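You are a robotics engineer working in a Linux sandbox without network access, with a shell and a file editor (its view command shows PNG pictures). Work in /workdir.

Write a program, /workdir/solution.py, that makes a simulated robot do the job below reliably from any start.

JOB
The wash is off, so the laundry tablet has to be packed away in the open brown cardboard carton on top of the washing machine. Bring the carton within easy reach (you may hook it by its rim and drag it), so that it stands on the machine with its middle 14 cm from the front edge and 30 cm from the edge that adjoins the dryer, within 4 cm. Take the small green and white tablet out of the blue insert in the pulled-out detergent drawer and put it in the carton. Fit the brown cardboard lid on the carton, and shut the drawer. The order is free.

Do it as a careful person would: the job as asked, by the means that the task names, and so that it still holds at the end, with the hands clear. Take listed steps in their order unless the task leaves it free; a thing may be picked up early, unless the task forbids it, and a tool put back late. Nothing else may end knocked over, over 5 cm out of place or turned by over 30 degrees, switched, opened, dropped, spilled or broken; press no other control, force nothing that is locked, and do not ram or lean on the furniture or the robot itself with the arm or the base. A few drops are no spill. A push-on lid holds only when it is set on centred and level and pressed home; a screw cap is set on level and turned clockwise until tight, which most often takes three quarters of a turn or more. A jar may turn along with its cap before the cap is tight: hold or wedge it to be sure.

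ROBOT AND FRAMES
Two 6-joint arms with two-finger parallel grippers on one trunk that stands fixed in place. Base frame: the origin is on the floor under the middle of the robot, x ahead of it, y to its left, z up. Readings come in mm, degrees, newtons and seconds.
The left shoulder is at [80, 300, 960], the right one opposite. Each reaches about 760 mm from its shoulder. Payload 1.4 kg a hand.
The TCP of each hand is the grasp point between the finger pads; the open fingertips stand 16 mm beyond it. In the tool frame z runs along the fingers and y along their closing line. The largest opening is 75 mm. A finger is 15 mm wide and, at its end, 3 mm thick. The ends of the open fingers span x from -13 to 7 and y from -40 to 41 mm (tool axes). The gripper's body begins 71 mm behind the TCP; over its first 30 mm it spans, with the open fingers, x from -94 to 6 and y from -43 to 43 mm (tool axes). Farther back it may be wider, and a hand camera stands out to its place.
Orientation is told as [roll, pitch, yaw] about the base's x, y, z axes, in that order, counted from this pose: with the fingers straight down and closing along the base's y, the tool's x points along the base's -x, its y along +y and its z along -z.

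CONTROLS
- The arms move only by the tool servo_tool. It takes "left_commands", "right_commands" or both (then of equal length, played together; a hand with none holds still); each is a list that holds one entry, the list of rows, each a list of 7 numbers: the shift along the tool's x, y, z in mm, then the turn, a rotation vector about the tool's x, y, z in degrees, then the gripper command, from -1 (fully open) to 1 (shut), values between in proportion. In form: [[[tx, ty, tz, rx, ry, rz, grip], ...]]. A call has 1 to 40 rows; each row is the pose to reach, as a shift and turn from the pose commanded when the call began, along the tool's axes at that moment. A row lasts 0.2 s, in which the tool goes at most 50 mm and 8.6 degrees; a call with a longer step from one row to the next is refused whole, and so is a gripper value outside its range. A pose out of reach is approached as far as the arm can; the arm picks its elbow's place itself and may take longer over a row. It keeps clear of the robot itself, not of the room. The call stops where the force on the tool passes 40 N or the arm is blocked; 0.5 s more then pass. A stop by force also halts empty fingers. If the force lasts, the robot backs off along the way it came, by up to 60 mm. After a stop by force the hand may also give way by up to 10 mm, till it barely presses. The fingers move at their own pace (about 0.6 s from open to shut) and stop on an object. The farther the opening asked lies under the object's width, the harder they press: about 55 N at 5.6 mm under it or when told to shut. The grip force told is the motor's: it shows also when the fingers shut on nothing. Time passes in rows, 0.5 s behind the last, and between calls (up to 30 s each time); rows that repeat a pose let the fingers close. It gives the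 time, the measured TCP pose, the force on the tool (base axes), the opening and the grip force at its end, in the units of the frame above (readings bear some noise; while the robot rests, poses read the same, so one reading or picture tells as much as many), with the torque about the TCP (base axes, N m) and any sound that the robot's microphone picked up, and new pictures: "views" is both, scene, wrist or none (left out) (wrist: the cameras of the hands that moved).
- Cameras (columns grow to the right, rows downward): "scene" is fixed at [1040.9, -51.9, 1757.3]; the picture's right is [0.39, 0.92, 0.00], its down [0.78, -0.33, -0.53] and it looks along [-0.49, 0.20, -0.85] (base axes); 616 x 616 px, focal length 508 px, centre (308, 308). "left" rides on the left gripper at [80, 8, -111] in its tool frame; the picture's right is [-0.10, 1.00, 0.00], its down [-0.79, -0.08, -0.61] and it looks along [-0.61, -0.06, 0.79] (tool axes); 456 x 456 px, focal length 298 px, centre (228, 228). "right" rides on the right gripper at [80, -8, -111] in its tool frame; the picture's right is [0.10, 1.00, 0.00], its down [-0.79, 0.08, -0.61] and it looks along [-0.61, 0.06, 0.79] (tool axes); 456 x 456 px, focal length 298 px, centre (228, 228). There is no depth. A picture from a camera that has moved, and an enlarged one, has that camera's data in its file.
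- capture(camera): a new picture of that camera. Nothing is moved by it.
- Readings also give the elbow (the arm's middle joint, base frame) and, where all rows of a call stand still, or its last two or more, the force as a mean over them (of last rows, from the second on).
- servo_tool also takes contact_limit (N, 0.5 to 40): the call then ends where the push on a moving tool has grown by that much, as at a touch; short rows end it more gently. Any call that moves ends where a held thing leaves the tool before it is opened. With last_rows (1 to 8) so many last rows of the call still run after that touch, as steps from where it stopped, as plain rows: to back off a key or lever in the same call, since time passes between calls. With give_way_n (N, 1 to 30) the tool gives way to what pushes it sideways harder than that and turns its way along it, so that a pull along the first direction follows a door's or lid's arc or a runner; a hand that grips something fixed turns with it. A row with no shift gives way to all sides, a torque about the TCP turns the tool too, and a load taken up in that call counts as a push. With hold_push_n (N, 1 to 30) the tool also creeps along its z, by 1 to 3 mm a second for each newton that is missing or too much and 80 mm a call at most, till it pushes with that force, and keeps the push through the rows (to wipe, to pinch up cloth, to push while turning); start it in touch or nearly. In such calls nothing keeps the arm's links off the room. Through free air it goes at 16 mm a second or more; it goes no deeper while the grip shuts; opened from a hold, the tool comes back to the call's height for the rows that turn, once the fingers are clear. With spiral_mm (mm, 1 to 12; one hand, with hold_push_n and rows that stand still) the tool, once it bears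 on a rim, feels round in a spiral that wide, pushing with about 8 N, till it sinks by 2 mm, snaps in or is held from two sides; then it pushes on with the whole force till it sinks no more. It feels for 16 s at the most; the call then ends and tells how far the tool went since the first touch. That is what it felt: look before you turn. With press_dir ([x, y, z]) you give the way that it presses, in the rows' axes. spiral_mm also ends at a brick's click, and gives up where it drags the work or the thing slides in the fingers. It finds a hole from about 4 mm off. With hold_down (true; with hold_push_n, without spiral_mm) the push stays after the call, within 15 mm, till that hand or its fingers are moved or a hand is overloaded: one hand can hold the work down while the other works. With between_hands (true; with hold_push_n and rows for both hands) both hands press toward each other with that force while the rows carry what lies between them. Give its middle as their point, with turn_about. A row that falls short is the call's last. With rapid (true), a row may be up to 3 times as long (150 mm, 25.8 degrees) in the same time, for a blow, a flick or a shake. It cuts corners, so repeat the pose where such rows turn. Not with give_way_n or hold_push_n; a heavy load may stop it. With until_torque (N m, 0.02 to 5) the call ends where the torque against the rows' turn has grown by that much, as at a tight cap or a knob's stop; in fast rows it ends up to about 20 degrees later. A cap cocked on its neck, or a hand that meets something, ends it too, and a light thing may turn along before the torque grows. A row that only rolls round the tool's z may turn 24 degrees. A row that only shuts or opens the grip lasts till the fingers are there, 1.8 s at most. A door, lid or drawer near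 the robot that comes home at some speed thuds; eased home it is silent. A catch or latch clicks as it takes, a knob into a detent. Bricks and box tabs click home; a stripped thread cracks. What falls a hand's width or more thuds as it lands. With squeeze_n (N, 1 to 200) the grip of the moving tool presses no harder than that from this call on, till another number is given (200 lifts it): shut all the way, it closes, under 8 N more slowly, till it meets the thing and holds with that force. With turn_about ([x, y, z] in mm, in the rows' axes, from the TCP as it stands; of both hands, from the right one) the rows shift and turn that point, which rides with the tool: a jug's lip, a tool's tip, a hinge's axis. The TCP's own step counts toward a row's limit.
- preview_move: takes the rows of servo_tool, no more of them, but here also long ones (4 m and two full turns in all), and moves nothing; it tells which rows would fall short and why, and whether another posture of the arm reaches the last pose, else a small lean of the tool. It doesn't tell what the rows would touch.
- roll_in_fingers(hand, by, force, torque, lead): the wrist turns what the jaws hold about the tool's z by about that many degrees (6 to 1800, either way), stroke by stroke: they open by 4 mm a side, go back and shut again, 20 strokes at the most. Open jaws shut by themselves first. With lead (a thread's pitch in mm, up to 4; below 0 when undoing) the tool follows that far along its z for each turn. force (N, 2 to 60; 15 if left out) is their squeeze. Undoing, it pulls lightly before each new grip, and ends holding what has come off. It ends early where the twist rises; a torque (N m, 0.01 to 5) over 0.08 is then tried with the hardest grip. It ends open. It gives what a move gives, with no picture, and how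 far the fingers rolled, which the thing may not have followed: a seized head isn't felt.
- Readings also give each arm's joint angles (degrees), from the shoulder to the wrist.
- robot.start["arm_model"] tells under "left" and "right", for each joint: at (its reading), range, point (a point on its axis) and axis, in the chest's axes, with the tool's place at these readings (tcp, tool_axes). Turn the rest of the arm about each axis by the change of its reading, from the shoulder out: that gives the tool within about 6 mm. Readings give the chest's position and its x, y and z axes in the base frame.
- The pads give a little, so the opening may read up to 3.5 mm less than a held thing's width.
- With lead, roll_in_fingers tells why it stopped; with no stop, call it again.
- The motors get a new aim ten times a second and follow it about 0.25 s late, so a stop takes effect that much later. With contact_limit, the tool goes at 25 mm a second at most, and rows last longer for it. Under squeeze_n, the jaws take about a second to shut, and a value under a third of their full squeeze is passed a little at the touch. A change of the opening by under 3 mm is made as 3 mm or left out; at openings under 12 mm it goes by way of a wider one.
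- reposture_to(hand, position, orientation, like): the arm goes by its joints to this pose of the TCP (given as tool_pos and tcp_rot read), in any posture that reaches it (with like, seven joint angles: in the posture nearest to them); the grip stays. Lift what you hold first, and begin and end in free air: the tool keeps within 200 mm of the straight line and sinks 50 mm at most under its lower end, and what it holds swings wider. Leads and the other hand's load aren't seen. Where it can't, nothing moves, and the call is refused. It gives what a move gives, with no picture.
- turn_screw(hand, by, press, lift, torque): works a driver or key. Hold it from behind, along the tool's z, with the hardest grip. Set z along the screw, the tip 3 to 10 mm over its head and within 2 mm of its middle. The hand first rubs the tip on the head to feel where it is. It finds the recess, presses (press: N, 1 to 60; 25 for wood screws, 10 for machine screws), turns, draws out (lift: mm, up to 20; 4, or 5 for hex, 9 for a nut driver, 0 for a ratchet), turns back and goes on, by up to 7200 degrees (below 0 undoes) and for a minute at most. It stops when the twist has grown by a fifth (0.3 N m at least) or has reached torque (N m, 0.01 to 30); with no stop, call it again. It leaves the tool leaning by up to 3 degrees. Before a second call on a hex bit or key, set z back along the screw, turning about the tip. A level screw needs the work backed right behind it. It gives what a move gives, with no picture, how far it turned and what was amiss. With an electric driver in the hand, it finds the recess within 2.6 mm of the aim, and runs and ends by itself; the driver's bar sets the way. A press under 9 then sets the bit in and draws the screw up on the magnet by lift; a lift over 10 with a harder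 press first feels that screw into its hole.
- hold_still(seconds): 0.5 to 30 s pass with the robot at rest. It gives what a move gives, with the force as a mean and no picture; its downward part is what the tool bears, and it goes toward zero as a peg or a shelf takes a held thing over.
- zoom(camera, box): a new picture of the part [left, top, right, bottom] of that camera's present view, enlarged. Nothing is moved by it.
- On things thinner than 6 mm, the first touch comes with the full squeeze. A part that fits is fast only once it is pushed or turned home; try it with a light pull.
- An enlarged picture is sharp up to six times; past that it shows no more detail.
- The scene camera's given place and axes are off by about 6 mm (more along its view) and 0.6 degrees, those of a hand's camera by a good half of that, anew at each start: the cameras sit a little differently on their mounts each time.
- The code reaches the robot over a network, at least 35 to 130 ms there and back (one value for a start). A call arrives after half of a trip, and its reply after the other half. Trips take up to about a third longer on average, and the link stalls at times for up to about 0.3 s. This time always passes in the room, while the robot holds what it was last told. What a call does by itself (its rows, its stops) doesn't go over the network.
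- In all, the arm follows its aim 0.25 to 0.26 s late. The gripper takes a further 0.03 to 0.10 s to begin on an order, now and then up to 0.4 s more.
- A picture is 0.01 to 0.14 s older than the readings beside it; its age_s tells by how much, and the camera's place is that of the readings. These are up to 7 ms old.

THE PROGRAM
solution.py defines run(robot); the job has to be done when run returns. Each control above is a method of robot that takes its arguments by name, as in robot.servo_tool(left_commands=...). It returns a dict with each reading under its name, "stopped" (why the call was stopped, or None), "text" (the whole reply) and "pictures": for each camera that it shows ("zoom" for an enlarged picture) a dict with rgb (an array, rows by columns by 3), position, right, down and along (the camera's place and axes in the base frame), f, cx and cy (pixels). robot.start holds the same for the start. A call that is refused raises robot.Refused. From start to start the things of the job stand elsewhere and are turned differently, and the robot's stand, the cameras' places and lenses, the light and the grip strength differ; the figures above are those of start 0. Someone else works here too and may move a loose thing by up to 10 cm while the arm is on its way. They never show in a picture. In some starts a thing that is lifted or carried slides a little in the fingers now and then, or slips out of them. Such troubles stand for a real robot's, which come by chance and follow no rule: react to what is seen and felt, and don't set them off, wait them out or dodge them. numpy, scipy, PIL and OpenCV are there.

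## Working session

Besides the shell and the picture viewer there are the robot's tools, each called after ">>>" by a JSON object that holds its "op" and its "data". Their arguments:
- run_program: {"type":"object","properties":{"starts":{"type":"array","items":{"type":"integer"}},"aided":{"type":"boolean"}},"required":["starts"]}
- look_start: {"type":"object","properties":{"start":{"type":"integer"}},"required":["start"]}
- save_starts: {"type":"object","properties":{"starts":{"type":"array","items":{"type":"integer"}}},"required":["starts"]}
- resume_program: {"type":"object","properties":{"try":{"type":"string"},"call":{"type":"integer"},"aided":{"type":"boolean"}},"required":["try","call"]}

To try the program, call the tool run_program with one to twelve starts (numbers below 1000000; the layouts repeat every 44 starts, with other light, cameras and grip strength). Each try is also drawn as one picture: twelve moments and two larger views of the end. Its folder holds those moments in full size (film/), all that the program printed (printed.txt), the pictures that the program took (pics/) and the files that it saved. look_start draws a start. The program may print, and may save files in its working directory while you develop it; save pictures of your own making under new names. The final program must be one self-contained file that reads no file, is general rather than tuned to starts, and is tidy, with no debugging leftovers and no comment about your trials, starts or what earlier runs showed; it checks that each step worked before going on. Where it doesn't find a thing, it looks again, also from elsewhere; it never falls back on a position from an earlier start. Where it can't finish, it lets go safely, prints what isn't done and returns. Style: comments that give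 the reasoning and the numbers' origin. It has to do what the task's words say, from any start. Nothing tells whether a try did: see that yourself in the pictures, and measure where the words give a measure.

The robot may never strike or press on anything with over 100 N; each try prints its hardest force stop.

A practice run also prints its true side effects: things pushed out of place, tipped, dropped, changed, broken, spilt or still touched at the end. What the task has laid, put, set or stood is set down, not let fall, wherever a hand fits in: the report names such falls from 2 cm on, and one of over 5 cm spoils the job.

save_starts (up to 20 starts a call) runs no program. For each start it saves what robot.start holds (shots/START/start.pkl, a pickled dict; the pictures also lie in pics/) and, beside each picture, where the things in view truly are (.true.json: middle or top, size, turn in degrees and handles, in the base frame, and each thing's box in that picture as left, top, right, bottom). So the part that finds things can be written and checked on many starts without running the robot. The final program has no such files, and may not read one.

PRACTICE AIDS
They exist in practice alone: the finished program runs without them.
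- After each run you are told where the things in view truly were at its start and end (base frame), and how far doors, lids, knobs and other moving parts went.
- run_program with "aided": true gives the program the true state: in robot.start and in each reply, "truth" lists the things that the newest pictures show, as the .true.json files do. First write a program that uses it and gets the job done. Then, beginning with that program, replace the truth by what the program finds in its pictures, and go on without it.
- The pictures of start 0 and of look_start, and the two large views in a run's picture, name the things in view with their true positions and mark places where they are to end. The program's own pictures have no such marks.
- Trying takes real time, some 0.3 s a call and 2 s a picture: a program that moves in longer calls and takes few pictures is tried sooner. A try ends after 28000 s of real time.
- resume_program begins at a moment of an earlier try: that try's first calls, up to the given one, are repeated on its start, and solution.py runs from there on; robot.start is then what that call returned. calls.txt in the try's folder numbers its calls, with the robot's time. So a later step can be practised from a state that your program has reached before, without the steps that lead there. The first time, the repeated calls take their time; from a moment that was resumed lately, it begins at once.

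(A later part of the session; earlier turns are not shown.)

>>> {"op": "run_program", "data": {"starts": [0,1,3,4,5,21], "aided": true}}

```text
start 0: the program ran to its end; ended at 180 s after 129 calls; force stops 0; side effects: none; picture: runs/012_start0/film.png
truly, at the start (base frame, mm): keepsake box middle [744.0, 394.0, 898.0], turned -14.0 degrees; washing machine top top [590.0, 260.0, 850.0], turned -90.0 degrees; laundry tablet middle [404.0, -58.0, 754.0], turned -90.0 degrees; keepsake box lid middle [388.0, 355.0, 862.0], turned -89.0 degrees; washing machine detergent drawer middle [404.0, -83.0, 763.0], slid to 170.0 (shut 0.0, open 170.0); detergent insert middle [404.0, -58.0, 766.0], turned 0.0 degrees; washing machine programme dial middle [582.0, 19.0, 779.0], turned to 0.0 degrees (shut 0.0, open 300.0); laundry soap bar middle [810.0, 206.0, 864.0], turned -90.0 degrees; washing machine start key middle [777.0, 27.0, 775.0], slid to -0.0 (shut 0.0, open 2.0); washing machine power key middle [832.0, 27.0, 775.0], slid to -0.0 (shut 0.0, open 2.0)
truly, at the end (base frame, mm): keepsake box middle [576.0, 192.0, 898.0], turned 15.0 degrees; laundry tablet middle [601.0, 198.0, 862.0], turned -170.0 degrees; keepsake box lid middle [576.0, 194.0, 936.0], turned -165.0 degrees; washing machine detergent drawer middle [404.0, 87.0, 763.0], slid to -0.0 (shut 0.0, open 170.0); detergent insert middle [404.0, 114.0, 766.0], turned 0.0 degrees
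truly, parts that move: washing machine detergent drawer slides from 0 (shut) to 170 (open) mm: 170 at the start, -0 to 170 on the way, -0 at the end; washing machine programme dial turns from 0 (shut) to 300 (open) degrees: 0 at the start, 0 to 0 on the way, 0 at the end; washing machine start key slides from 0 (shut) to 2 (open) mm: -0 at the start, -0 to -0 on the way, -0 at the end; washing machine power key slides from 0 (shut) to 2 (open) mm: -0 at the start, -0 to -0 on the way, -0 at the end; washing machine door turns from 0 (shut) to 125 (open) degrees: 0 at the start, 0 to 0 on the way, 0 at the end; washing machine drum turns from 0 (shut) to 360 (open) degrees: 0 at the start, 0 to 0 on the way, 0 at the end
[10] C(340,452,-14) L(-18,414,-89) carton[-0.1, 1.1, 0.0, -0.5] lid[-2.0, 2.0, 0.5, 0.5] tablet[1.1, 0.1, 0.0, -0.9] -> drag_carton left c2 dip39 to (179,238,16) 0s
[25] C(181,244,15) L(-18,415,-88) carton[-0.8, 1.3, 0.0, -0.5] lid[-2.4, 2.5, 0.5, 0.6] tablet[1.0, -0.0, 0.0, 0.2] -> pack_tablet left c10 dip82 0s
hand fix [-4.4 -1.5] 2.0
[48] C(180,245,14) L(-18,415,-88) carton[-1.8, 2.0, 0.0, -0.6] lid[-2.3, 2.4, 0.5, 0.6] -> shut_drawer right c6 dip30 0s
drawer 3.9 [ -8.1 -16.9   6.9] thud
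[65] C(180,245,14) L(-18,415,-88) carton[-1.6, 1.9, 0.0, -0.6] lid[-2.4, 2.5, 0.5, 0.6] -> slide_lid left c4 dip78 to (-77,430,-88) 0s
[86] C(180,244,15) L(-79,435,-88) carton[-1.0, 1.3, 0.0, -0.5] lid[-2.4, 2.7, 0.5, 0.2] -> put_lid_on right c10 dip12 0s
held [-3.5  2.9  5.2  0.7  0.4 -3.3]
held change [-9.3 -8.1  6.4  0.3 -1.3 -0.4]
[116] C(166,251,15) L(166,253,15) carton[-0.0, 0.9, 0.0, 0.0] lid[-1.7, 0.8, -2.8, -0.0] -> press_lid left c3 dip65 0s
[129] C(172,250,15) L(170,252,15) carton[-0.7, 1.2, 0.0, 0.2] lid[-2.1, 1.1, -2.6, 0.1] -> None  0s
Done.

start 1: the program ran to its end; ended at 570 s after 440 calls; force stops 0; side effects: none; picture: runs/012_start1/film.png
truly, at the start (base frame, mm): keepsake box middle [743.0, 327.0, 898.0], turned 96.0 degrees; washing machine top top [640.0, 310.0, 850.0], turned -90.0 degrees; laundry tablet middle [454.0, -8.0, 754.0], turned -90.0 degrees; keepsake box lid middle [467.0, 380.0, 862.0], turned -34.0 degrees; washing machine detergent drawer middle [454.0, -33.0, 763.0], slid to 170.0 (shut 0.0, open 170.0); detergent insert middle [454.0, -8.0, 766.0], turned 0.0 degrees; washing machine programme dial middle [632.0, 69.0, 779.0], turned to 0.0 degrees (shut 0.0, open 300.0)
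truly, at the end (base frame, mm): keepsake box middle [617.0, 232.0, 898.0], turned 117.0 degrees; laundry tablet middle [617.0, 240.0, 862.0], turned -43.0 degrees; keepsake box lid middle [628.0, 239.0, 946.0], turned -63.0 degrees; washing machine detergent drawer middle [454.0, 137.0, 763.0], slid to -0.0 (shut 0.0, open 170.0); detergent insert middle [453.0, 160.0, 766.0], turned 0.0 degrees
truly, parts that move: washing machine detergent drawer slides from 0 (shut) to 170 (open) mm: 170 at the start, -0 to 170 on the way, -0 at the end; washing machine programme dial turns from 0 (shut) to 300 (open) degrees: 0 at the start, 0 to 0 on the way, 0 at the end; washing machine start key slides from 0 (shut) to 2 (open) mm: -0 at the start, -0 to -0 on the way, -0 at the end; washing machine power key slides from 0 (shut) to 2 (open) mm: -0 at the start, -0 to -0 on the way, -0 at the end; washing machine door turns from 0 (shut) to 125 (open) degrees: 0 at the start, 0 to 0 on the way, 0 at the end; washing machine drum turns from 0 (shut) to 360 (open) degrees: 0 at the start, 0 to 0 on the way, 0 at the end
0s
[190] C(165,241,-64) L(171,248,-63) carton[-0.8, 0.8, 0.0, -0.7] lid[0.2, 3.4, -6.9, -0.2] -> rub_lid left c4 dip52 0s
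[202] C(165,242,-64) L(171,248,-63) carton[-0.7, 0.9, 0.0, -0.7] lid[-0.5, 3.2, -6.4, -0.2] -> rub_lid left c4 dip52 0s
[215] C(165,241,-64) L(172,248,-63) carton[-0.8, 0.7, 0.0, -0.7] lid[-0.0, 3.0, -6.1, -0.2] -> rub_lid left c4 dip52 0s
[229] C(165,241,-64) L(172,248,-63) carton[-0.8, 0.7, 0.0, -0.6] lid[-0.8, 3.1, -6.1, -0.2] -> rub_lid left c4 dip52 0s
[242] C(165,242,-64) L(173,248,-63) carton[-0.8, 1.1, 0.0, -0.6] lid[-0.1, 3.8, -6.7, -0.3] -> rub_lid left c4 dip52 0s
[256] C(165,241,-64) L(173,248,-63) carton[-0.9, 0.7, 0.0, -0.7] lid[-0.0, 3.4, -6.0, -0.2] -> rub_lid left c5 dip52 0s
[270] C(165,242,-64) L(173,248,-63) carton[-0.9, 1.0, 0.0, -0.5] lid[-0.7, 2.1, -4.6, -0.3] -> rub_lid left c5 dip52 0s
[283] C(165,241,-64) L(173,248,-63) carton[-0.9, 0.6, 0.0, -0.7] lid[-0.5, 2.5, -4.9, -0.2] -> rub_lid left c5 dip52 0s
[296] C(165,241,-64) L(174,248,-63) carton[-1.0, 0.8, 0.0, -0.6] lid[-0.2, 2.4, -4.8, -0.2] -> rub_lid left c5 dip52 0s
[310] C(165,242,-64) L(174,249,-63) carton[-0.9, 1.0, 0.0, -0.5] lid[-0.1, 3.1, -5.0, -0.2] -> rub_lid left c5 dip52 0s
[323] C(165,241,-63) L(174,249,-63) carton[-1.0, 0.8, 0.0, -0.4] lid[-0.7, 3.0, -5.0, -0.2] -> rub_lid left c5 dip52 0s
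[336] C(165,241,-64) L(175,249,-63) carton[-1.0, 0.6, 0.0, -0.6] lid[-0.0, 3.4, -5.4, -0.3] -> rub_lid left c5 dip52 0s
Setback: the carton and the lid aren't both to be seen
[351] C(165,241,-64) L(175,249,-63) carton[-0.9, 0.7, 0.0, -0.5] lid[-0.5, 3.1, -5.0, -0.3] -> rub_lid left c5 dip52 0s
[364] C(165,241,-63) L(176,249,-63) carton[-0.9, 0.8, 0.0, -0.4] lid[-0.3, 2.1, -5.0, -0.2] -> rub_lid left c5 dip52 0s
[378] C(165,241,-63) L(176,249,-63) carton[-0.9, 0.7, 0.0, -0.4] lid[0.0, 2.3, -4.9, -0.3] -> rub_lid left c5 dip52 0s
Setback: the carton and the lid aren't both to be seen
Setback: the carton and the lid aren't both to be seen
Setback: the carton and the lid aren't both to be seen
Setback: the carton and the lid aren't both to be seen
[408] C(165,241,-63) L(177,249,-63) carton[-0.8, 0.8, 0.0, -0.4] lid[-0.6, 2.7, -5.5, -0.2] -> rub_lid left c5 dip52 0s
Setback: the carton and the lid aren't both to be seen
Setback: the carton and the lid aren't both to be seen
Setback: the carton and the lid aren't both to be seen
Setback: the carton and the lid aren't both to be seen
Setback: the carton and the lid aren't both to be seen
Not done: the lid isn't home

start 3: the program ran to its end; ended at 77 s after 52 calls; force stops 0; side effects: none; picture: runs/012_start3/film.png
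truly, at the start (base frame, mm): keepsake box middle [672.0, 358.0, 898.0], turned 8.0 degrees; washing machine top top [590.0, 260.0, 850.0], turned -90.0 degrees; laundry tablet middle [404.0, -58.0, 754.0], turned -90.0 degrees; keepsake box lid middle [392.0, 199.0, 862.0], turned 73.0 degrees; washing machine detergent drawer middle [404.0, -83.0, 763.0], slid to 170.0 (shut 0.0, open 170.0); detergent insert middle [404.0, -58.0, 766.0], turned 0.0 degrees; washing machine programme dial middle [582.0, 19.0, 779.0], turned to 0.0 degrees (shut 0.0, open 300.0)
truly, at the end (base frame, mm): keepsake box middle [672.0, 358.0, 898.0], turned 8.0 degrees; washing machine top top [590.0, 260.0, 850.0], turned -90.0 degrees; laundry tablet middle [404.0, -58.0, 754.0], turned -90.0 degrees; keepsake box lid middle [392.0, 199.0, 862.0], turned 73.0 degrees; washing machine detergent drawer middle [404.0, -83.0, 763.0], slid to 170.0 (shut 0.0, open 170.0)
truly, parts that move: washing machine detergent drawer slides from 0 (shut) to 170 (open) mm: 170 at the start, 170 to 170 on the way, 170 at the end; washing machine programme dial turns from 0 (shut) to 300 (open) degrees: 0 at the start, 0 to 0 on the way, 0 at the end
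Setback: the carton and the lid aren't both to be seen
Setback: the carton and the lid aren't both to be seen
Setback: the carton and the lid aren't both to be seen
Setback: the carton and the lid aren't both to be seen
Setback: the carton and the lid aren't both to be seen
Setback: the carton and the lid aren't both to be seen
Setback: the carton and the lid aren't both to be seen
Setback: the carton and the lid aren't both to be seen
Setback: the carton and the lid aren't both to be seen
Setback: the carton and the lid aren't both to be seen
Setback: the carton and the lid aren't both to be seen
Setback: the carton and the lid aren't both to be seen
Not done: the tablet isn't in the carton; the drawer isn't shut; the lid isn't home; the carton isn't in its place

start 4: the program ran to its end; ended at 508 s after 346 calls; force stops 0; side effects: none; picture: runs/012_start4/film.png
truly, at the start (base frame, mm): keepsake box middle [715.0, 324.0, 898.0], turned -65.0 degrees; washing machine top top [690.0, 260.0, 850.0], turned -90.0 degrees; laundry tablet middle [504.0, -58.0, 754.0], turned -90.0 degrees; keepsake box lid middle [496.0, 405.0, 862.0], turned -97.0 degrees; washing machine detergent drawer middle [504.0, -83.0, 763.0], slid to 170.0 (shut 0.0, open 170.0); detergent insert middle [504.0, -58.0, 766.0], turned 0.0 degrees; washing machine programme dial middle [682.0, 19.0, 779.0], turned to 0.0 degrees (shut 0.0, open 300.0)
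truly, at the end (base frame, mm): keepsake box middle [700.0, 172.0, 898.0], turned -97.0 degrees; laundry tablet middle [678.0, 148.0, 862.0], turned -119.0 degrees; keepsake box lid middle [699.0, 173.0, 936.0], turned -97.0 degrees; washing machine detergent drawer middle [504.0, 87.0, 763.0], slid to -0.0 (shut 0.0, open 170.0); detergent insert middle [500.0, 123.0, 766.0], turned 1.0 degrees
truly, parts that move: washing machine detergent drawer slides from 0 (shut) to 170 (open) mm: 170 at the start, -0 to 170 on the way, -0 at the end; washing machine programme dial turns from 0 (shut) to 300 (open) degrees: 0 at the start, 0 to 0 on the way, 0 at the end; washing machine start key slides from 0 (shut) to 2 (open) mm: -0 at the start, -0 to -0 on the way, -0 at the end; washing machine power key slides from 0 (shut) to 2 (open) mm: -0 at the start, -0 to -0 on the way, -0 at the end; washing machine door turns from 0 (shut) to 125 (open) degrees: 0 at the start, 0 to 0 on the way, 0 at the end; washing machine drum turns from 0 (shut) to 360 (open) degrees: 0 at the start, 0 to 0 on the way, 0 at the end
3, 0.6, 0.5, -0.3] tablet[0.3, -0.0, 0.0, -1.2] -> pack_tablet left c14 dip64 0s
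Setback: the tablet isn't where it was
[65] C(93,204,86) L(-8,463,83) carton[0.5, -0.4, 0.0, -0.0] lid[-0.2, 0.6, 0.5, -0.2] tablet[0.2, -0.0, 0.0, -0.5] -> pack_tablet left c14 dip64 0s
hand fix [  2.9 -11.9] -0.0
[89] C(93,204,86) L(-8,463,83) carton[0.5, -0.4, 0.0, -0.1] lid[-0.2, 0.6, 0.5, -0.3] -> shut_drawer right c6 dip30 0s
drawer -0.6 [ -7.2 -14.8   4.4] thud
[108] C(93,204,86) L(-8,463,83) carton[0.4, -0.4, 0.0, -0.1] lid[-0.2, 0.6, 0.5, -0.3] -> drag_carton left c2 dip45 to (179,238,86) 1s
[126] C(173,230,84) L(-9,463,83) carton[0.2, 0.0, 0.0, 0.3] lid[-0.7, 0.9, 0.5, -0.2] -> slide_lid left c0 dip78 to (-57,280,83) 1s
[145] C(173,230,84) L(-53,278,82) carton[0.4, 0.0, 0.0, 0.3] lid[0.1, -0.2, 0.5, 0.5] -> put_lid_on right c11 dip12 1s
held [ 0.7 -3.6 -1.1  4.8  0.3 -2.4]
held change [ 6.4  2.6  3.2  1.4  0.3 -1.7]
Setback: something holds the hand back
[185] C(155,214,86) L(-51,275,83) carton[0.6, -0.1, 0.0, -0.3] lid[0.5, 0.4, 0.5, -0.1] -> drag_carton left c2 dip39 to (179,238,86) 1s
[200] C(180,231,85) L(-50,275,83) carton[-0.0, 0.4, 0.0, 0.2] lid[0.7, 0.4, 0.5, -0.1] -> put_lid_on right c12 dip12 0s
held [-0.7 -5.4  2.8  5.1  0.4 -2.5]
held change [ 0.3  4.3 -5.1  0.7  1.2 -0.8]
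[232] C(155,208,85) L(160,206,85) carton[1.3, -0.3, 0.0, 0.1] lid[1.2, -0.0, 1.6, 0.0] -> rub_lid left c8 dip52 0s
[245] C(155,208,85) L(159,207,85) carton[1.3, -0.2, 0.0, 0.1] lid[0.9, 0.4, 0.6, -0.1] -> rub_lid left c8 dip52 0s
[256] C(155,208,85) L(160,207,85) carton[1.2, -0.2, 0.0, 0.1] lid[0.9, 0.5, 0.9, -0.0] -> rub_lid left c8 dip52 0s
Setback: the carton and the lid aren't both to be seen
Setback: the carton and the lid aren't both to be seen
Setback: the carton and the lid aren't both to be seen
[282] C(155,208,85) L(159,208,85) carton[1.2, -0.2, 0.0, 0.1] lid[1.6, 0.2, 2.2, -0.0] -> rub_lid left c8 dip52 0s
[293] C(155,208,85) L(160,208,85) carton[1.2, -0.2, 0.0, 0.1] lid[2.0, 0.4, 2.6, 0.0] -> rub_lid left c8 dip52 0s
[305] C(155,208,85) L(160,208,85) carton[1.2, -0.2, 0.0, 0.1] lid[2.2, 0.7, 3.0, 0.0] -> rub_lid left c8 dip52 0s
[319] C(155,208,85) L(157,208,85) carton[1.3, -0.1, 0.0, 0.1] lid[1.3, 0.0, 2.6, 0.1] -> slide_lid left c8 dip52 to (179,238,85) 0s
[336] C(182,236,83) L(183,237,83) carton[0.0, 0.6, 0.0, 0.3] lid[0.9, -0.2, 1.8, 0.2] -> press_lid left c8 dip52 0s
[346] C(197,230,83) L(197,231,83) carton[0.8, 0.2, 0.0, 0.2] lid[1.9, 0.4, 3.4, -0.1] -> None  0s
Done.

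start 5: the program ran to its end; ended at 282 s after 198 calls; force stops 0; side effects: none; picture: runs/012_start5/film.png
truly, at the start (base frame, mm): keepsake box middle [740.0, -496.0, 898.0], turned -141.0 degrees; washing machine top top [686.0, -318.0, 850.0], turned 135.0 degrees; laundry tablet middle [593.0, 38.0, 754.0], turned 135.0 degrees; keepsake box lid middle [874.0, -246.0, 862.0], turned 175.0 degrees; washing machine detergent drawer middle [575.0, 56.0, 763.0], slid to 170.0 (shut 0.0, open 170.0); tumble dryer programme dial middle [170.0, -464.0, 779.0], turned to 0.0 degrees (shut 0.0, open 210.0); laundry soap bar middle [493.0, -436.0, 864.0], turned 135.0 degrees; washing machine power key middle [350.0, -325.0, 775.0], slid to -0.0 (shut 0.0, open 2.0); detergent insert middle [593.0, 38.0, 766.0], turned -135.0 degrees; washing machine start key middle [389.0, -286.0, 775.0], slid to -0.0 (shut 0.0, open 2.0); tumble dryer cord middle [569.0, -769.0, 781.0]; tumble dryer door middle [74.0, -550.0, 510.0], turned to 0.0 degrees (shut 0.0, open 125.0); tumble dryer plug middle [583.0, -781.0, 1080.0], turned -135.0 degrees; washing machine cord middle [648.0, -703.0, 777.0]
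truly, at the end (base frame, mm): keepsake box middle [622.0, -248.0, 898.0], turned -81.0 degrees; keepsake box lid middle [624.0, -249.0, 936.0], turned 99.0 degrees; washing machine detergent drawer middle [695.0, -64.0, 763.0], slid to 0.0 (shut 0.0, open 170.0); washing machine power key middle [350.0, -325.0, 775.0], slid to -0.0 (shut 0.0, open 2.0); washing machine start key middle [389.0, -286.0, 775.0], slid to -0.0 (shut 0.0, open 2.0); laundry soap bar middle [493.0, -436.0, 864.0], turned 135.0 degrees; tumble dryer programme dial middle [170.0, -464.0, 779.0], turned to 0.0 degrees (shut 0.0, open 210.0); washing machine programme dial middle [521.0, -142.0, 779.0], turned to 0.0 degrees (shut 0.0, open 300.0)
truly, parts that move: washing machine detergent drawer slides from 0 (shut) to 170 (open) mm: 170 at the start, -0 to 170 on the way, 0 at the end; tumble dryer programme dial turns from 0 (shut) to 210 (open) degrees: 0 at the start, 0 to 0 on the way, 0 at the end; washing machine power key slides from 0 (shut) to 2 (open) mm: -0 at the start, -0 to -0 on the way, -0 at the end; washing machine start key slides from 0 (shut) to 2 (open) mm: -0 at the start, -0 to -0 on the way, -0 at the end; tumble dryer door turns from 0 (shut) to 125 (open) degrees: 0 at the start, 0 to 0 on the way, 0 at the end; tumble dryer start key slides from 0 (shut) to 2 (open) mm: -0 at the start, -0 to -0 on the way, -0 at the end; washing machine programme dial turns from 0 (shut) to 300 (open) degrees: 0 at the start, 0 to 0 on the way, 0 at the end; washing machine door turns from 0 (shut) to 125 (open) degrees: 0 at the start, 0 to 0 on the way, 0 at the end
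[10] C(273,484,-6) L(-0,401,-50) carton[0.0, -4.8, 0.0, 0.0] lid[0.7, -2.2, 0.5, 0.1] tablet[-1.3, 0.5, 0.0, -0.4] -> slide_lid right c27 dip31 to (-40,190,-50) 0s
[27] C(273,484,-6) L(-22,231,-73) carton[0.1, -4.7, 0.0, 0.0] lid[0.2, -2.4, 0.5, 0.3] tablet[-1.4, 0.4, 0.0, -0.4] -> slide_lid right c13 dip40 to (-20,190,-73) 0s
[44] C(273,484,-6) L(-19,194,-74) carton[0.1, -4.8, 0.0, -0.0] lid[-0.1, -1.5, 0.5, 0.7] tablet[-1.4, 0.4, 0.0, 0.0] -> drag_carton right c2 dip33 to (211,238,24) 0s
[59] C(218,238,24) L(-19,194,-74) carton[-0.0, -4.5, 0.0, -0.2] lid[-0.4, -1.1, 0.5, 0.7] tablet[-1.4, 0.4, 0.0, 0.2] -> pack_tablet right c19 dip52 0s
hand fix [16.8 16. ] 5.0
[85] C(220,239,24) L(-19,194,-74) carton[0.2, -4.6, 0.0, -0.6] lid[-0.4, -1.0, 0.5, 0.6] -> shut_drawer left c2 dip10 0s
drawer 0.6 [-17.3  11.5   7.8] thud
[98] C(220,239,24) L(-19,194,-74) carton[0.2, -4.6, 0.0, -0.6] lid[-0.5, -1.0, 0.5, 0.6] -> slide_lid right c17 dip40 to (-10,144,-74) 1s
[115] C(220,239,24) L(-18,186,-75) carton[0.2, -4.6, 0.0, -0.6] lid[-0.3, -1.8, 0.5, 0.1] -> slide_lid right c14 dip40 to (-10,144,-75) 1s
[134] C(220,239,24) L(-10,143,-75) carton[0.2, -4.6, 0.0, -0.6] lid[-0.9, -1.3, 0.5, 0.6] -> drag_carton right c2 dip51 to (179,238,54) 1s
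[151] C(186,242,54) L(-10,143,-75) carton[-0.1, -2.4, 0.0, -0.0] lid[-0.9, -1.2, 0.5, 0.6] -> put_lid_on left c6 dip3 1s
held [  4.1 -16.3  -2.4   1.6   0.1   4.8]
held change [ -0.8   7.  -10.1   3.4   6.    0. ]
[186] C(183,220,55) L(183,222,54) carton[-0.6, -0.9, 0.0, -0.3] lid[-0.8, -1.6, -1.1, -0.5] -> press_lid right c3 dip52 0s
[198] C(179,223,54) L(179,225,54) carton[-0.4, -1.4, 0.0, 0.3] lid[-1.0, -1.7, -0.5, 0.2] -> None  0s
Done.

start 21: the program ran to its end; ended at 322 s after 222 calls; force stops 0; side effects: none; picture: runs/012_start21/film.png
truly, at the start (base frame, mm): keepsake box middle [389.0, 895.0, 898.0], turned 133.0 degrees; washing machine top top [375.0, 672.0, 850.0], turned -45.0 degrees; laundry tablet middle [468.0, 315.0, 754.0], turned -45.0 degrees; keepsake box lid middle [281.0, 613.0, 862.0], turned -15.0 degrees; washing machine detergent drawer middle [486.0, 297.0, 763.0], slid to 170.0 (shut 0.0, open 170.0); detergent insert middle [468.0, 315.0, 766.0], turned 45.0 degrees; washing machine programme dial middle [540.0, 496.0, 779.0], turned to 0.0 degrees (shut 0.0, open 300.0); washing machine door middle [549.0, 494.0, 510.0], turned to 0.0 degrees (shut 0.0, open 125.0); washing machine start key middle [672.0, 640.0, 775.0], slid to -0.0 (shut 0.0, open 2.0)
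truly, at the end (base frame, mm): keepsake box middle [434.0, 592.0, 898.0], turned 162.0 degrees; laundry tablet middle [432.0, 595.0, 862.0], turned -21.0 degrees; keepsake box lid middle [435.0, 593.0, 936.0], turned -18.0 degrees; washing machine detergent drawer middle [366.0, 418.0, 763.0], slid to -0.0 (shut 0.0, open 170.0); detergent insert middle [349.0, 434.0, 766.0], turned 45.0 degrees
truly, parts that move: washing machine detergent drawer slides from 0 (shut) to 170 (open) mm: 170 at the start, -0 to 170 on the way, -0 at the end; washing machine programme dial turns from 0 (shut) to 300 (open) degrees: 0 at the start, 0 to 0 on the way, 0 at the end; washing machine door turns from 0 (shut) to 125 (open) degrees: 0 at the start, 0 to 0 on the way, 0 at the end; washing machine start key slides from 0 (shut) to 2 (open) mm: -0 at the start, -0 to -0 on the way, -0 at the end; washing machine power key slides from 0 (shut) to 2 (open) mm: -0 at the start, -0 to -0 on the way, -0 at the end; washing machine drum turns from 0 (shut) to 360 (open) degrees: 0 at the start, 0 to 0 on the way, 0 at the end
[10] C(355,467,88) L(78,343,-60) carton[-3.6, 4.3, 0.0, 0.1] lid[-1.6, 2.1, 0.5, 0.3] tablet[1.0, 2.4, 0.0, -0.8] -> drag_carton left c2 dip39 to (243,174,58) 0s
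[28] C(241,177,58) L(77,344,-60) carton[-3.5, 3.0, 0.0, 0.3] lid[-3.2, 2.3, 0.5, 0.2] tablet[1.1, 2.5, 0.0, 0.0] -> pack_tablet left c10 dip76 0s
hand fix [-2.4 -1.7] -0.0
[49] C(241,177,58) L(77,344,-60) carton[-3.6, 3.0, 0.0, 0.2] lid[-3.2, 2.3, 0.5, 0.2] -> shut_drawer right c12 dip0 0s
drawer -6.1 [  4.3 -14.5  -0.2] thud
[73] C(241,177,58) L(77,344,-60) carton[-3.5, 3.0, 0.0, 0.3] lid[-3.5, 2.4, 0.5, 0.2] -> slide_lid left c0 dip78 to (30,144,-60) 0s
Setback: the lid has been moved
[82] C(241,177,58) L(30,274,-60) carton[-3.5, 3.0, 0.0, 0.2] lid[1.1, 2.2, 0.5, 0.4] -> slide_lid left c0 dip78 to (30,144,-60) 0s
[99] C(241,177,58) L(32,143,-60) carton[-3.2, 2.8, 0.0, -0.1] lid[-0.9, 2.6, 0.5, 0.3] -> drag_carton left c2 dip51 to (179,238,-62) 0s
[118] C(183,243,-63) L(32,142,-60) carton[-2.6, 2.3, 0.0, 0.5] lid[-0.5, 2.6, 0.5, 0.3] -> put_lid_on left c13 dip12 0s
held [ 3.3 -6.7  8.   1.4 -4.3  0.2]
held change [-5.5  1.1 -8.2 -1.1 -0.2  0.1]
[145] C(180,225,-63) L(184,223,-63) carton[-0.2, 2.9, 0.0, 0.4] lid[1.1, 0.7, 1.1, 0.6] -> rub_lid left c1 dip65 0s
[157] C(179,224,-63) L(183,222,-63) carton[-0.4, 3.0, 0.0, 0.4] lid[1.3, 0.5, 1.1, 0.7] -> rub_lid left c1 dip65 0s
[170] C(180,224,-66) L(180,219,-63) carton[0.1, 6.8, 0.0, -2.4] lid[1.8, 0.5, 1.9, 0.6] -> rub_lid left c1 dip65 0s
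[181] C(176,222,-62) L(180,220,-63) carton[-1.0, 2.0, 0.0, 0.9] lid[1.5, 1.0, 1.0, 0.6] -> rub_lid left c1 dip65 0s
[195] C(174,221,-63) L(178,219,-63) carton[-0.9, 2.2, 0.0, 0.3] lid[1.2, 0.8, 0.3, 0.4] -> rub_lid left c1 dip65 0s
[209] C(169,219,-62) L(171,222,-63) carton[-2.2, 0.6, 0.0, 1.3] lid[-4.1, 2.8, -5.4, 0.2] -> press_lid left c1 dip65 0s
[222] C(170,219,-62) L(171,221,-63) carton[-2.1, 0.7, 0.0, 1.3] lid[-3.5, 2.8, -5.2, 0.2] -> None  0s
Done.
```

```bash
cd /workdir && cut -c1-200 runs/012_start1/printed.txt | head -16; grep -n "carrying.reach" runs/012_start1/trace.txt | cut -c1-30 | tr '\n' ' '; awk '$1>=104 && $1<=150' runs/012_start1/trace.txt | cut -c1-270
```

```text
[10] C(291,339,-84) L(14,392,-34) carton[0.3, 4.4, 0.0, 0.3] lid[-1.5, 4.4, 0.5, 0.3] tablet[-1.1, -0.8, 0.0, -0.9] -> drag_carton left c3 dip33 to (147,174,66) 1s
Setback: the carton has been moved
[19] C(266,243,-84) L(14,392,-34) carton[0.1, 3.8, 0.0, 0.2] lid[-1.4, 3.9, 0.5, 0.3] tablet[-1.0, -0.8, 0.0, -0.9] -> drag_carton left c2 dip39 to (147,174,66) 1s
[36] C(149,182,69) L(13,389,-34) carton[-0.8, 4.1, 0.0, -0.4] lid[-1.9, 1.4, 0.5, 0.0] tablet[-1.2, -1.0, 0.0, 0.0] -> pack_tablet left c10 dip76 0s
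hand fix [11.7 -0.1] -5.0
[58] C(149,182,69) L(14,391,-34) carton[-0.9, 4.2, 0.0, -0.4] lid[-1.3, 3.1, 0.5, 0.3] -> shut_drawer right c5 dip20 0s
drawer -7.4 [-14.  -29.9  14.9] None
[80] C(149,182,69) L(14,391,-34) carton[-0.8, 3.9, 0.0, -0.5] lid[-1.3, 3.4, 0.5, 0.3] -> slide_lid left c0 dip78 to (-57,370,-34) 0s
[99] C(149,182,69) L(-56,370,-38) carton[-0.8, 3.9, 0.0, -0.4] lid[-1.5, 3.5, 0.5, -0.2] -> drag_carton left c2 dip51 to (179,238,-66) 0s
[115] C(192,244,-65) L(-56,371,-38) carton[-0.1, 3.7, 0.0, -0.8] lid[-1.8, 4.2, 0.5, -0.2] -> put_lid_on right c12 dip12 0s
held [ 0.5 12.4  6.6  2.6 -2.5 -1.6]
held change [ 1.3  0.4 -2.2 -0.4  2.9  2.4]
[152] C(173,244,-65) L(178,250,-64) carton[-1.0, 1.6, 0.0, -0.6] lid[-0.2, 3.0, -6.3, 0.1] -> rub_lid left c5 dip52 0s
[164] C(165,242,-64) L(170,248,-63) carton[-0.9, 1.1, 0.0, -0.7] lid[0.0, 4.1, -6.8, -0.2] -> rub_lid left c4 dip52 0s
[177] C(165,241,-64) L(171,248,-63) carton[-0.8, 0.8, 0.0, -0.6] lid[-0.2, 4.5, -7.2, -0.1] -> rub_lid left c4 dip52 0s
[190] C(165,241,-64) L(171,248,-63) carton[-0.8, 0.8, 0.0, -0.7] lid[0.2, 3.4, -6.9, -0.2] -> rub_lid left c4 dip52 0s
44:44 pack_tablet.carrying.rea 120:120 put_lid_on.carrying.re 121:121 put_lid_on.carrying.re 122:122 put_lid_on.carrying.re 123:123 put_lid_on.carrying.re 104 drag_carton.reach.glide.play l x9 t134.2 [634.3, 261.5, 933.7] [-0.5, -38.9, -21.9] F[-9.8, 0.2, -2.1] gap 50.4 0.1  
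105 drag_carton.grip.play l x1 t137.7 [638.2, 260.8, 934.2] [0.2, -39.3, -22.4] F[2.5, 0.5, 1.2] gap 2.9 22.7   carton ([606.0, 171.0, 904.0], 71.0, 3) tablet ([609.0, 174.0, 867.0], -89.0, 3)
106 drag_carton.glide.play l x21 t142.5 [602.2, 319.0, 934.1] [-0.5, -40.7, 22.9] F[4.8, 0.8, 1.6] gap 2.9 22.9   carton ([646.0, 234.0, 904.0], 115.0, 3) tablet ([646.0, 239.0, 868.0], -44.0, 3)
107 drag_carton.settle.glide.play l x1 t143.3 [600.0, 319.2, 934.4] [-0.1, -40.2, 23.1] F[3.4, 0.2, 0.0] gap 2.9 22.6   carton ([645.0, 235.0, 903.0], 116.0, 3) tablet ([644.0, 240.0, 867.0], -44.0, 3)
108 drag_carton.settle.glide.play l x1 t144.0 [599.2, 318.9, 934.2] [0.1, -40.1, 22.9] F[6.1, -0.2, 0.3] gap 2.9 22.6   carton ([644.0, 234.0, 903.0], 116.0, 3) tablet ([643.0, 240.0, 867.0], -44.0, 3)
109 drag_carton.visit.grip.play l x1 t145.0 [588.7, 318.1, 928.0] [1.2, -37.5, 22.2] F[5.8, -0.1, -0.3] gap 49.6 0.1   carton ([644.0, 233.0, 898.0], 116.0, 0) tablet ([643.0, 240.0, 862.0], -44.0, 0)
110 drag_carton.visit.glide.play l x5 t146.5 [556.2, 303.1, 978.8] [1.4, -36.2, 21.8] F[-1.3, 0.6, -3.0] gap 49.6 0.1  
111 stand_back.travel.play l x11 t149.4 [274.4, 300.5, 1090.7] [0.4, -35.4, -0.1] F[2.2, -2.9, 3.3] gap 49.6 0.1  
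112 survey.wide_view 
113 survey.measure_apart.measure.close_view 
114 survey.measure_apart.measure.close_view 
115 find_tablet.close_view 
116 put_lid_on.grip.play r x1 t151.6 [301.5, -296.8, 1012.6] [0.2, -14.4, 0.2] F[-1.3, 0.2, -2.0] gap 61.6 0.0  
117 put_lid_on.travel.play r x27 t157.6 [312.8, 288.3, 880.3] [-78.0, -0.2, 171.7] F[-1.9, -2.6, 2.0] gap 61.6 0.1  
118 put_lid_on.lid_stands_still.lid_now.measure.close_view 
119 put_lid_on.settle.glide.play r x1 t158.4 [315.4, 292.1, 876.3] [-78.2, -0.2, 171.7] F[-3.3, -5.4, 3.1] gap 61.6 0.0  
120 put_lid_on.carrying.reach.glide.play r x6 t160.2 [328.5, 336.6, 867.9] [-78.7, 0.0, 171.9] F[-2.5, -6.7, 1.8] gap 61.6 0.0  
121 put_lid_on.carrying.reach.settle.glide.play r x1 t161.0 [324.7, 336.9, 865.3] [-78.1, 0.4, 172.0] F[1.7, 1.3, -0.7] gap 61.6 0.0  
122 put_lid_on.carrying.reach.settle.glide.play r x1 t161.7 [322.9, 334.9, 861.0] [-77.5, 0.1, 172.1] F[1.0, 2.4, -1.2] gap 61.8 0.0   lid ([398.0, 359.0, 863.0], -38.0, 1)
123 put_lid_on.carrying.reach.settle.glide.play r x1 t162.5 [323.2, 335.1, 861.5] [-77.6, 0.2, 171.6] F[1.1, 1.6, -2.5] gap 61.8 0.4   lid ([398.0, 359.0, 862.0], -38.0, 0)
124 put_lid_on.carrying.grip.play r x1 t165.3 [323.5, 337.4, 874.3] [-80.2, 0.9, 171.5] F[0.8, 0.6, 0.7] gap 27.8 18.5   lid ([400.0, 361.0, 867.0], -36.0, 5)
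125 put_lid_on.carrying.glide.play r x4 t166.6 [322.4, 334.2, 900.8] [-76.7, -0.4, 171.7] F[0.9, 1.4, -2.6] gap 24.9 21.2   lid ([398.0, 360.0, 883.0], -35.0, 10)
126 put_lid_on.measure.close_view 
127 put_lid_on.carton_stands_still.measure.close_view 
128 put_lid_on.travel.play r x34 t174.5 [580.8, 238.1, 1058.5] [-80.0, -13.3, 141.1] F[-0.8, -0.8, 0.9] gap 24.1 22.0   carton ([648.0, 230.0, 898.0], 116.0, 0) tablet ([647.0, 237.0, 862.0], -43.0, 0) lid ([658.0, 228.0, 1028.0], -64.0, 16)
129 put_lid_on.reach.glide.play r x3 t175.7 [583.5, 240.2, 1041.3] [-81.1, -13.2, 141.3] F[2.5, 2.6, 1.6] gap 24.1 22.0   lid ([660.0, 231.0, 1012.0], -64.0, 15)
130 put_lid_on.reach.settle.glide.play r x1 t176.4 [583.8, 240.1, 1032.2] [-80.7, -13.2, 141.2] F[-2.0, -2.9, -0.1] gap 24.1 22.7   lid ([660.0, 231.0, 1002.0], -64.0, 15)
131 put_lid_on.reach.settle.glide.play r x1 t177.2 [583.2, 240.3, 1032.0] [-80.7, -13.1, 141.0] F[8.9, 9.9, 1.0] gap 24.1 22.2   lid ([661.0, 230.0, 1002.0], -64.0, 15)
132 put_lid_on.reach.settle.glide.play r x1 t178.0 [583.9, 239.4, 1027.8] [-80.1, -13.2, 140.9] F[5.7, 5.2, -0.4] gap 24.1 21.7   lid ([660.0, 230.0, 997.0], -65.0, 16)
133 put_lid_on.measure.close_view 
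134 put_lid_on.reach.glide.play r x3 t179.2 [580.7, 242.2, 1021.0] [-83.2, -11.6, 139.2] F[6.1, 6.0, 0.7] gap 24.1 22.3   lid ([659.0, 229.0, 994.0], -66.0, 13)
135 put_lid_on.reach.glide.play r x3 t180.4 [579.7, 240.8, 1004.2] [-83.4, -11.3, 139.2] F[4.6, 5.3, 0.3] gap 24.1 22.4   lid ([658.0, 227.0, 978.0], -66.0, 12)
136 put_lid_on.reach.settle.glide.play r x1 t181.2 [579.7, 241.3, 1004.7] [-83.5, -11.1, 139.3] F[-9.8, -12.4, 0.0] gap 24.1 22.1   lid ([658.0, 227.0, 980.0], -66.0, 12)
137 put_lid_on.reach.settle.glide.play r x1 t181.9 [580.0, 241.5, 1005.1] [-83.7, -11.1, 139.3] F[-5.8, -5.1, 0.0] gap 24.1 21.7   lid ([659.0, 228.0, 980.0], -66.0, 12)
138 put_lid_on.reach.settle.glide.play r x1 t182.7 [580.3, 242.2, 1001.4] [-83.3, -11.1, 139.3] F[-2.4, -3.9, 0.0] gap 24.1 21.3   lid ([659.0, 228.0, 976.0], -66.0, 12)
139 put_lid_on.reach.glide.play r x3 t183.8 [568.5, 247.5, 985.3] [-82.3, -10.7, 138.7] F[8.5, 8.7, -0.8] gap 24.1 21.6   carton ([644.0, 231.0, 898.0], 114.0, 0) tablet ([643.0, 238.0, 862.0], -45.0, 0) lid ([648.0, 232.0, 958.0], -67.0, 12)
140 put_lid_on.reach.settle.glide.play r x2 t184.8 [564.6, 248.2, 990.9] [-82.3, -11.2, 138.6] F[7.9, 7.8, -0.9] gap 24.1 22.1   carton ([640.0, 232.0, 898.0], 114.0, 0) tablet ([639.0, 239.0, 862.0], -46.0, 0) lid ([644.0, 233.0, 963.0], -67.0, 13)
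141 put_lid_on.reach.settle.glide.play r x1 t185.5 [563.5, 247.8, 996.1] [-82.7, -11.5, 138.8] F[4.9, 4.8, -2.6] gap 24.1 21.5   carton ([639.0, 233.0, 898.0], 114.0, 0) tablet ([638.0, 239.0, 862.0], -46.0, 0) lid ([643.0, 233.0, 968.0], -67.0, 13)
142 put_lid_on.reach.settle.glide.play r x1 t186.3 [562.9, 247.6, 999.6] [-82.9, -11.4, 138.9] F[1.3, 0.4, -2.7] gap 24.1 22.3   tablet ([638.0, 240.0, 862.0], -46.0, 0) lid ([642.0, 233.0, 972.0], -67.0, 12)
143 put_lid_on.reach.glide.play r x5 t187.8 [550.5, 252.5, 991.5] [-79.0, -5.9, 140.3] F[6.5, 7.0, -1.9] gap 24.1 22.0   carton ([629.0, 236.0, 898.0], 115.0, 0) tablet ([628.0, 243.0, 862.0], -44.0, 0) lid ([631.0, 238.0, 968.0], -65.0, 12)
144 put_lid_on.reach.settle.glide.play r x1 t188.6 [550.0, 251.7, 986.4] [-77.7, -5.8, 140.3] F[-2.6, -3.2, -1.6] gap 24.1 21.8   carton ([628.0, 235.0, 898.0], 115.0, 0) tablet ([627.0, 242.0, 862.0], -44.0, 0) lid ([630.0, 238.0, 962.0], -65.0, 13)
145 put_lid_on.reach.settle.glide.play r x1 t189.4 [549.9, 252.6, 989.7] [-77.1, -5.8, 140.2] F[-4.4, -6.1, -0.1] gap 24.1 21.9   carton ([627.0, 235.0, 898.0], 115.0, 0) tablet ([626.0, 242.0, 862.0], -44.0, 0) lid ([629.0, 238.0, 966.0], -65.0, 13)
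146 put_lid_on.reach.settle.glide.play r x1 t190.2 [550.3, 253.1, 988.8] [-77.1, -5.8, 140.2] F[1.8, 2.3, 0.7] gap 24.1 21.2   lid ([630.0, 239.0, 965.0], -65.0, 13)
147 put_lid_on.grip.play r x1 t191.0 [550.3, 253.1, 988.5] [-77.1, -5.8, 140.2] F[-3.1, -4.5, -0.9] gap 34.2 0.2   lid ([632.0, 239.0, 954.0], -65.0, 17)
148 put_lid_on.glide.play r x7 t193.0 [516.4, 247.1, 978.3] [-76.7, -5.4, 140.8] F[7.5, 10.0, -1.7] gap 34.2 0.1   carton ([626.0, 235.0, 898.0], 116.0, 0) tablet ([625.0, 242.0, 862.0], -44.0, 0) lid ([630.0, 239.0, 947.0], -64.0, 10)
149 put_lid_on.glide.play r x3 t194.1 [478.0, 236.2, 978.8] [-76.8, -5.3, 140.9] F[5.6, 8.6, -1.6] gap 34.2 0.0  
150 stand_back.travel.play r x21 t198.9 [306.4, -302.0, 1015.0] [-0.7, -15.1, 0.7] F[3.4, 1.0, 2.9] gap 34.2 0.1  
```

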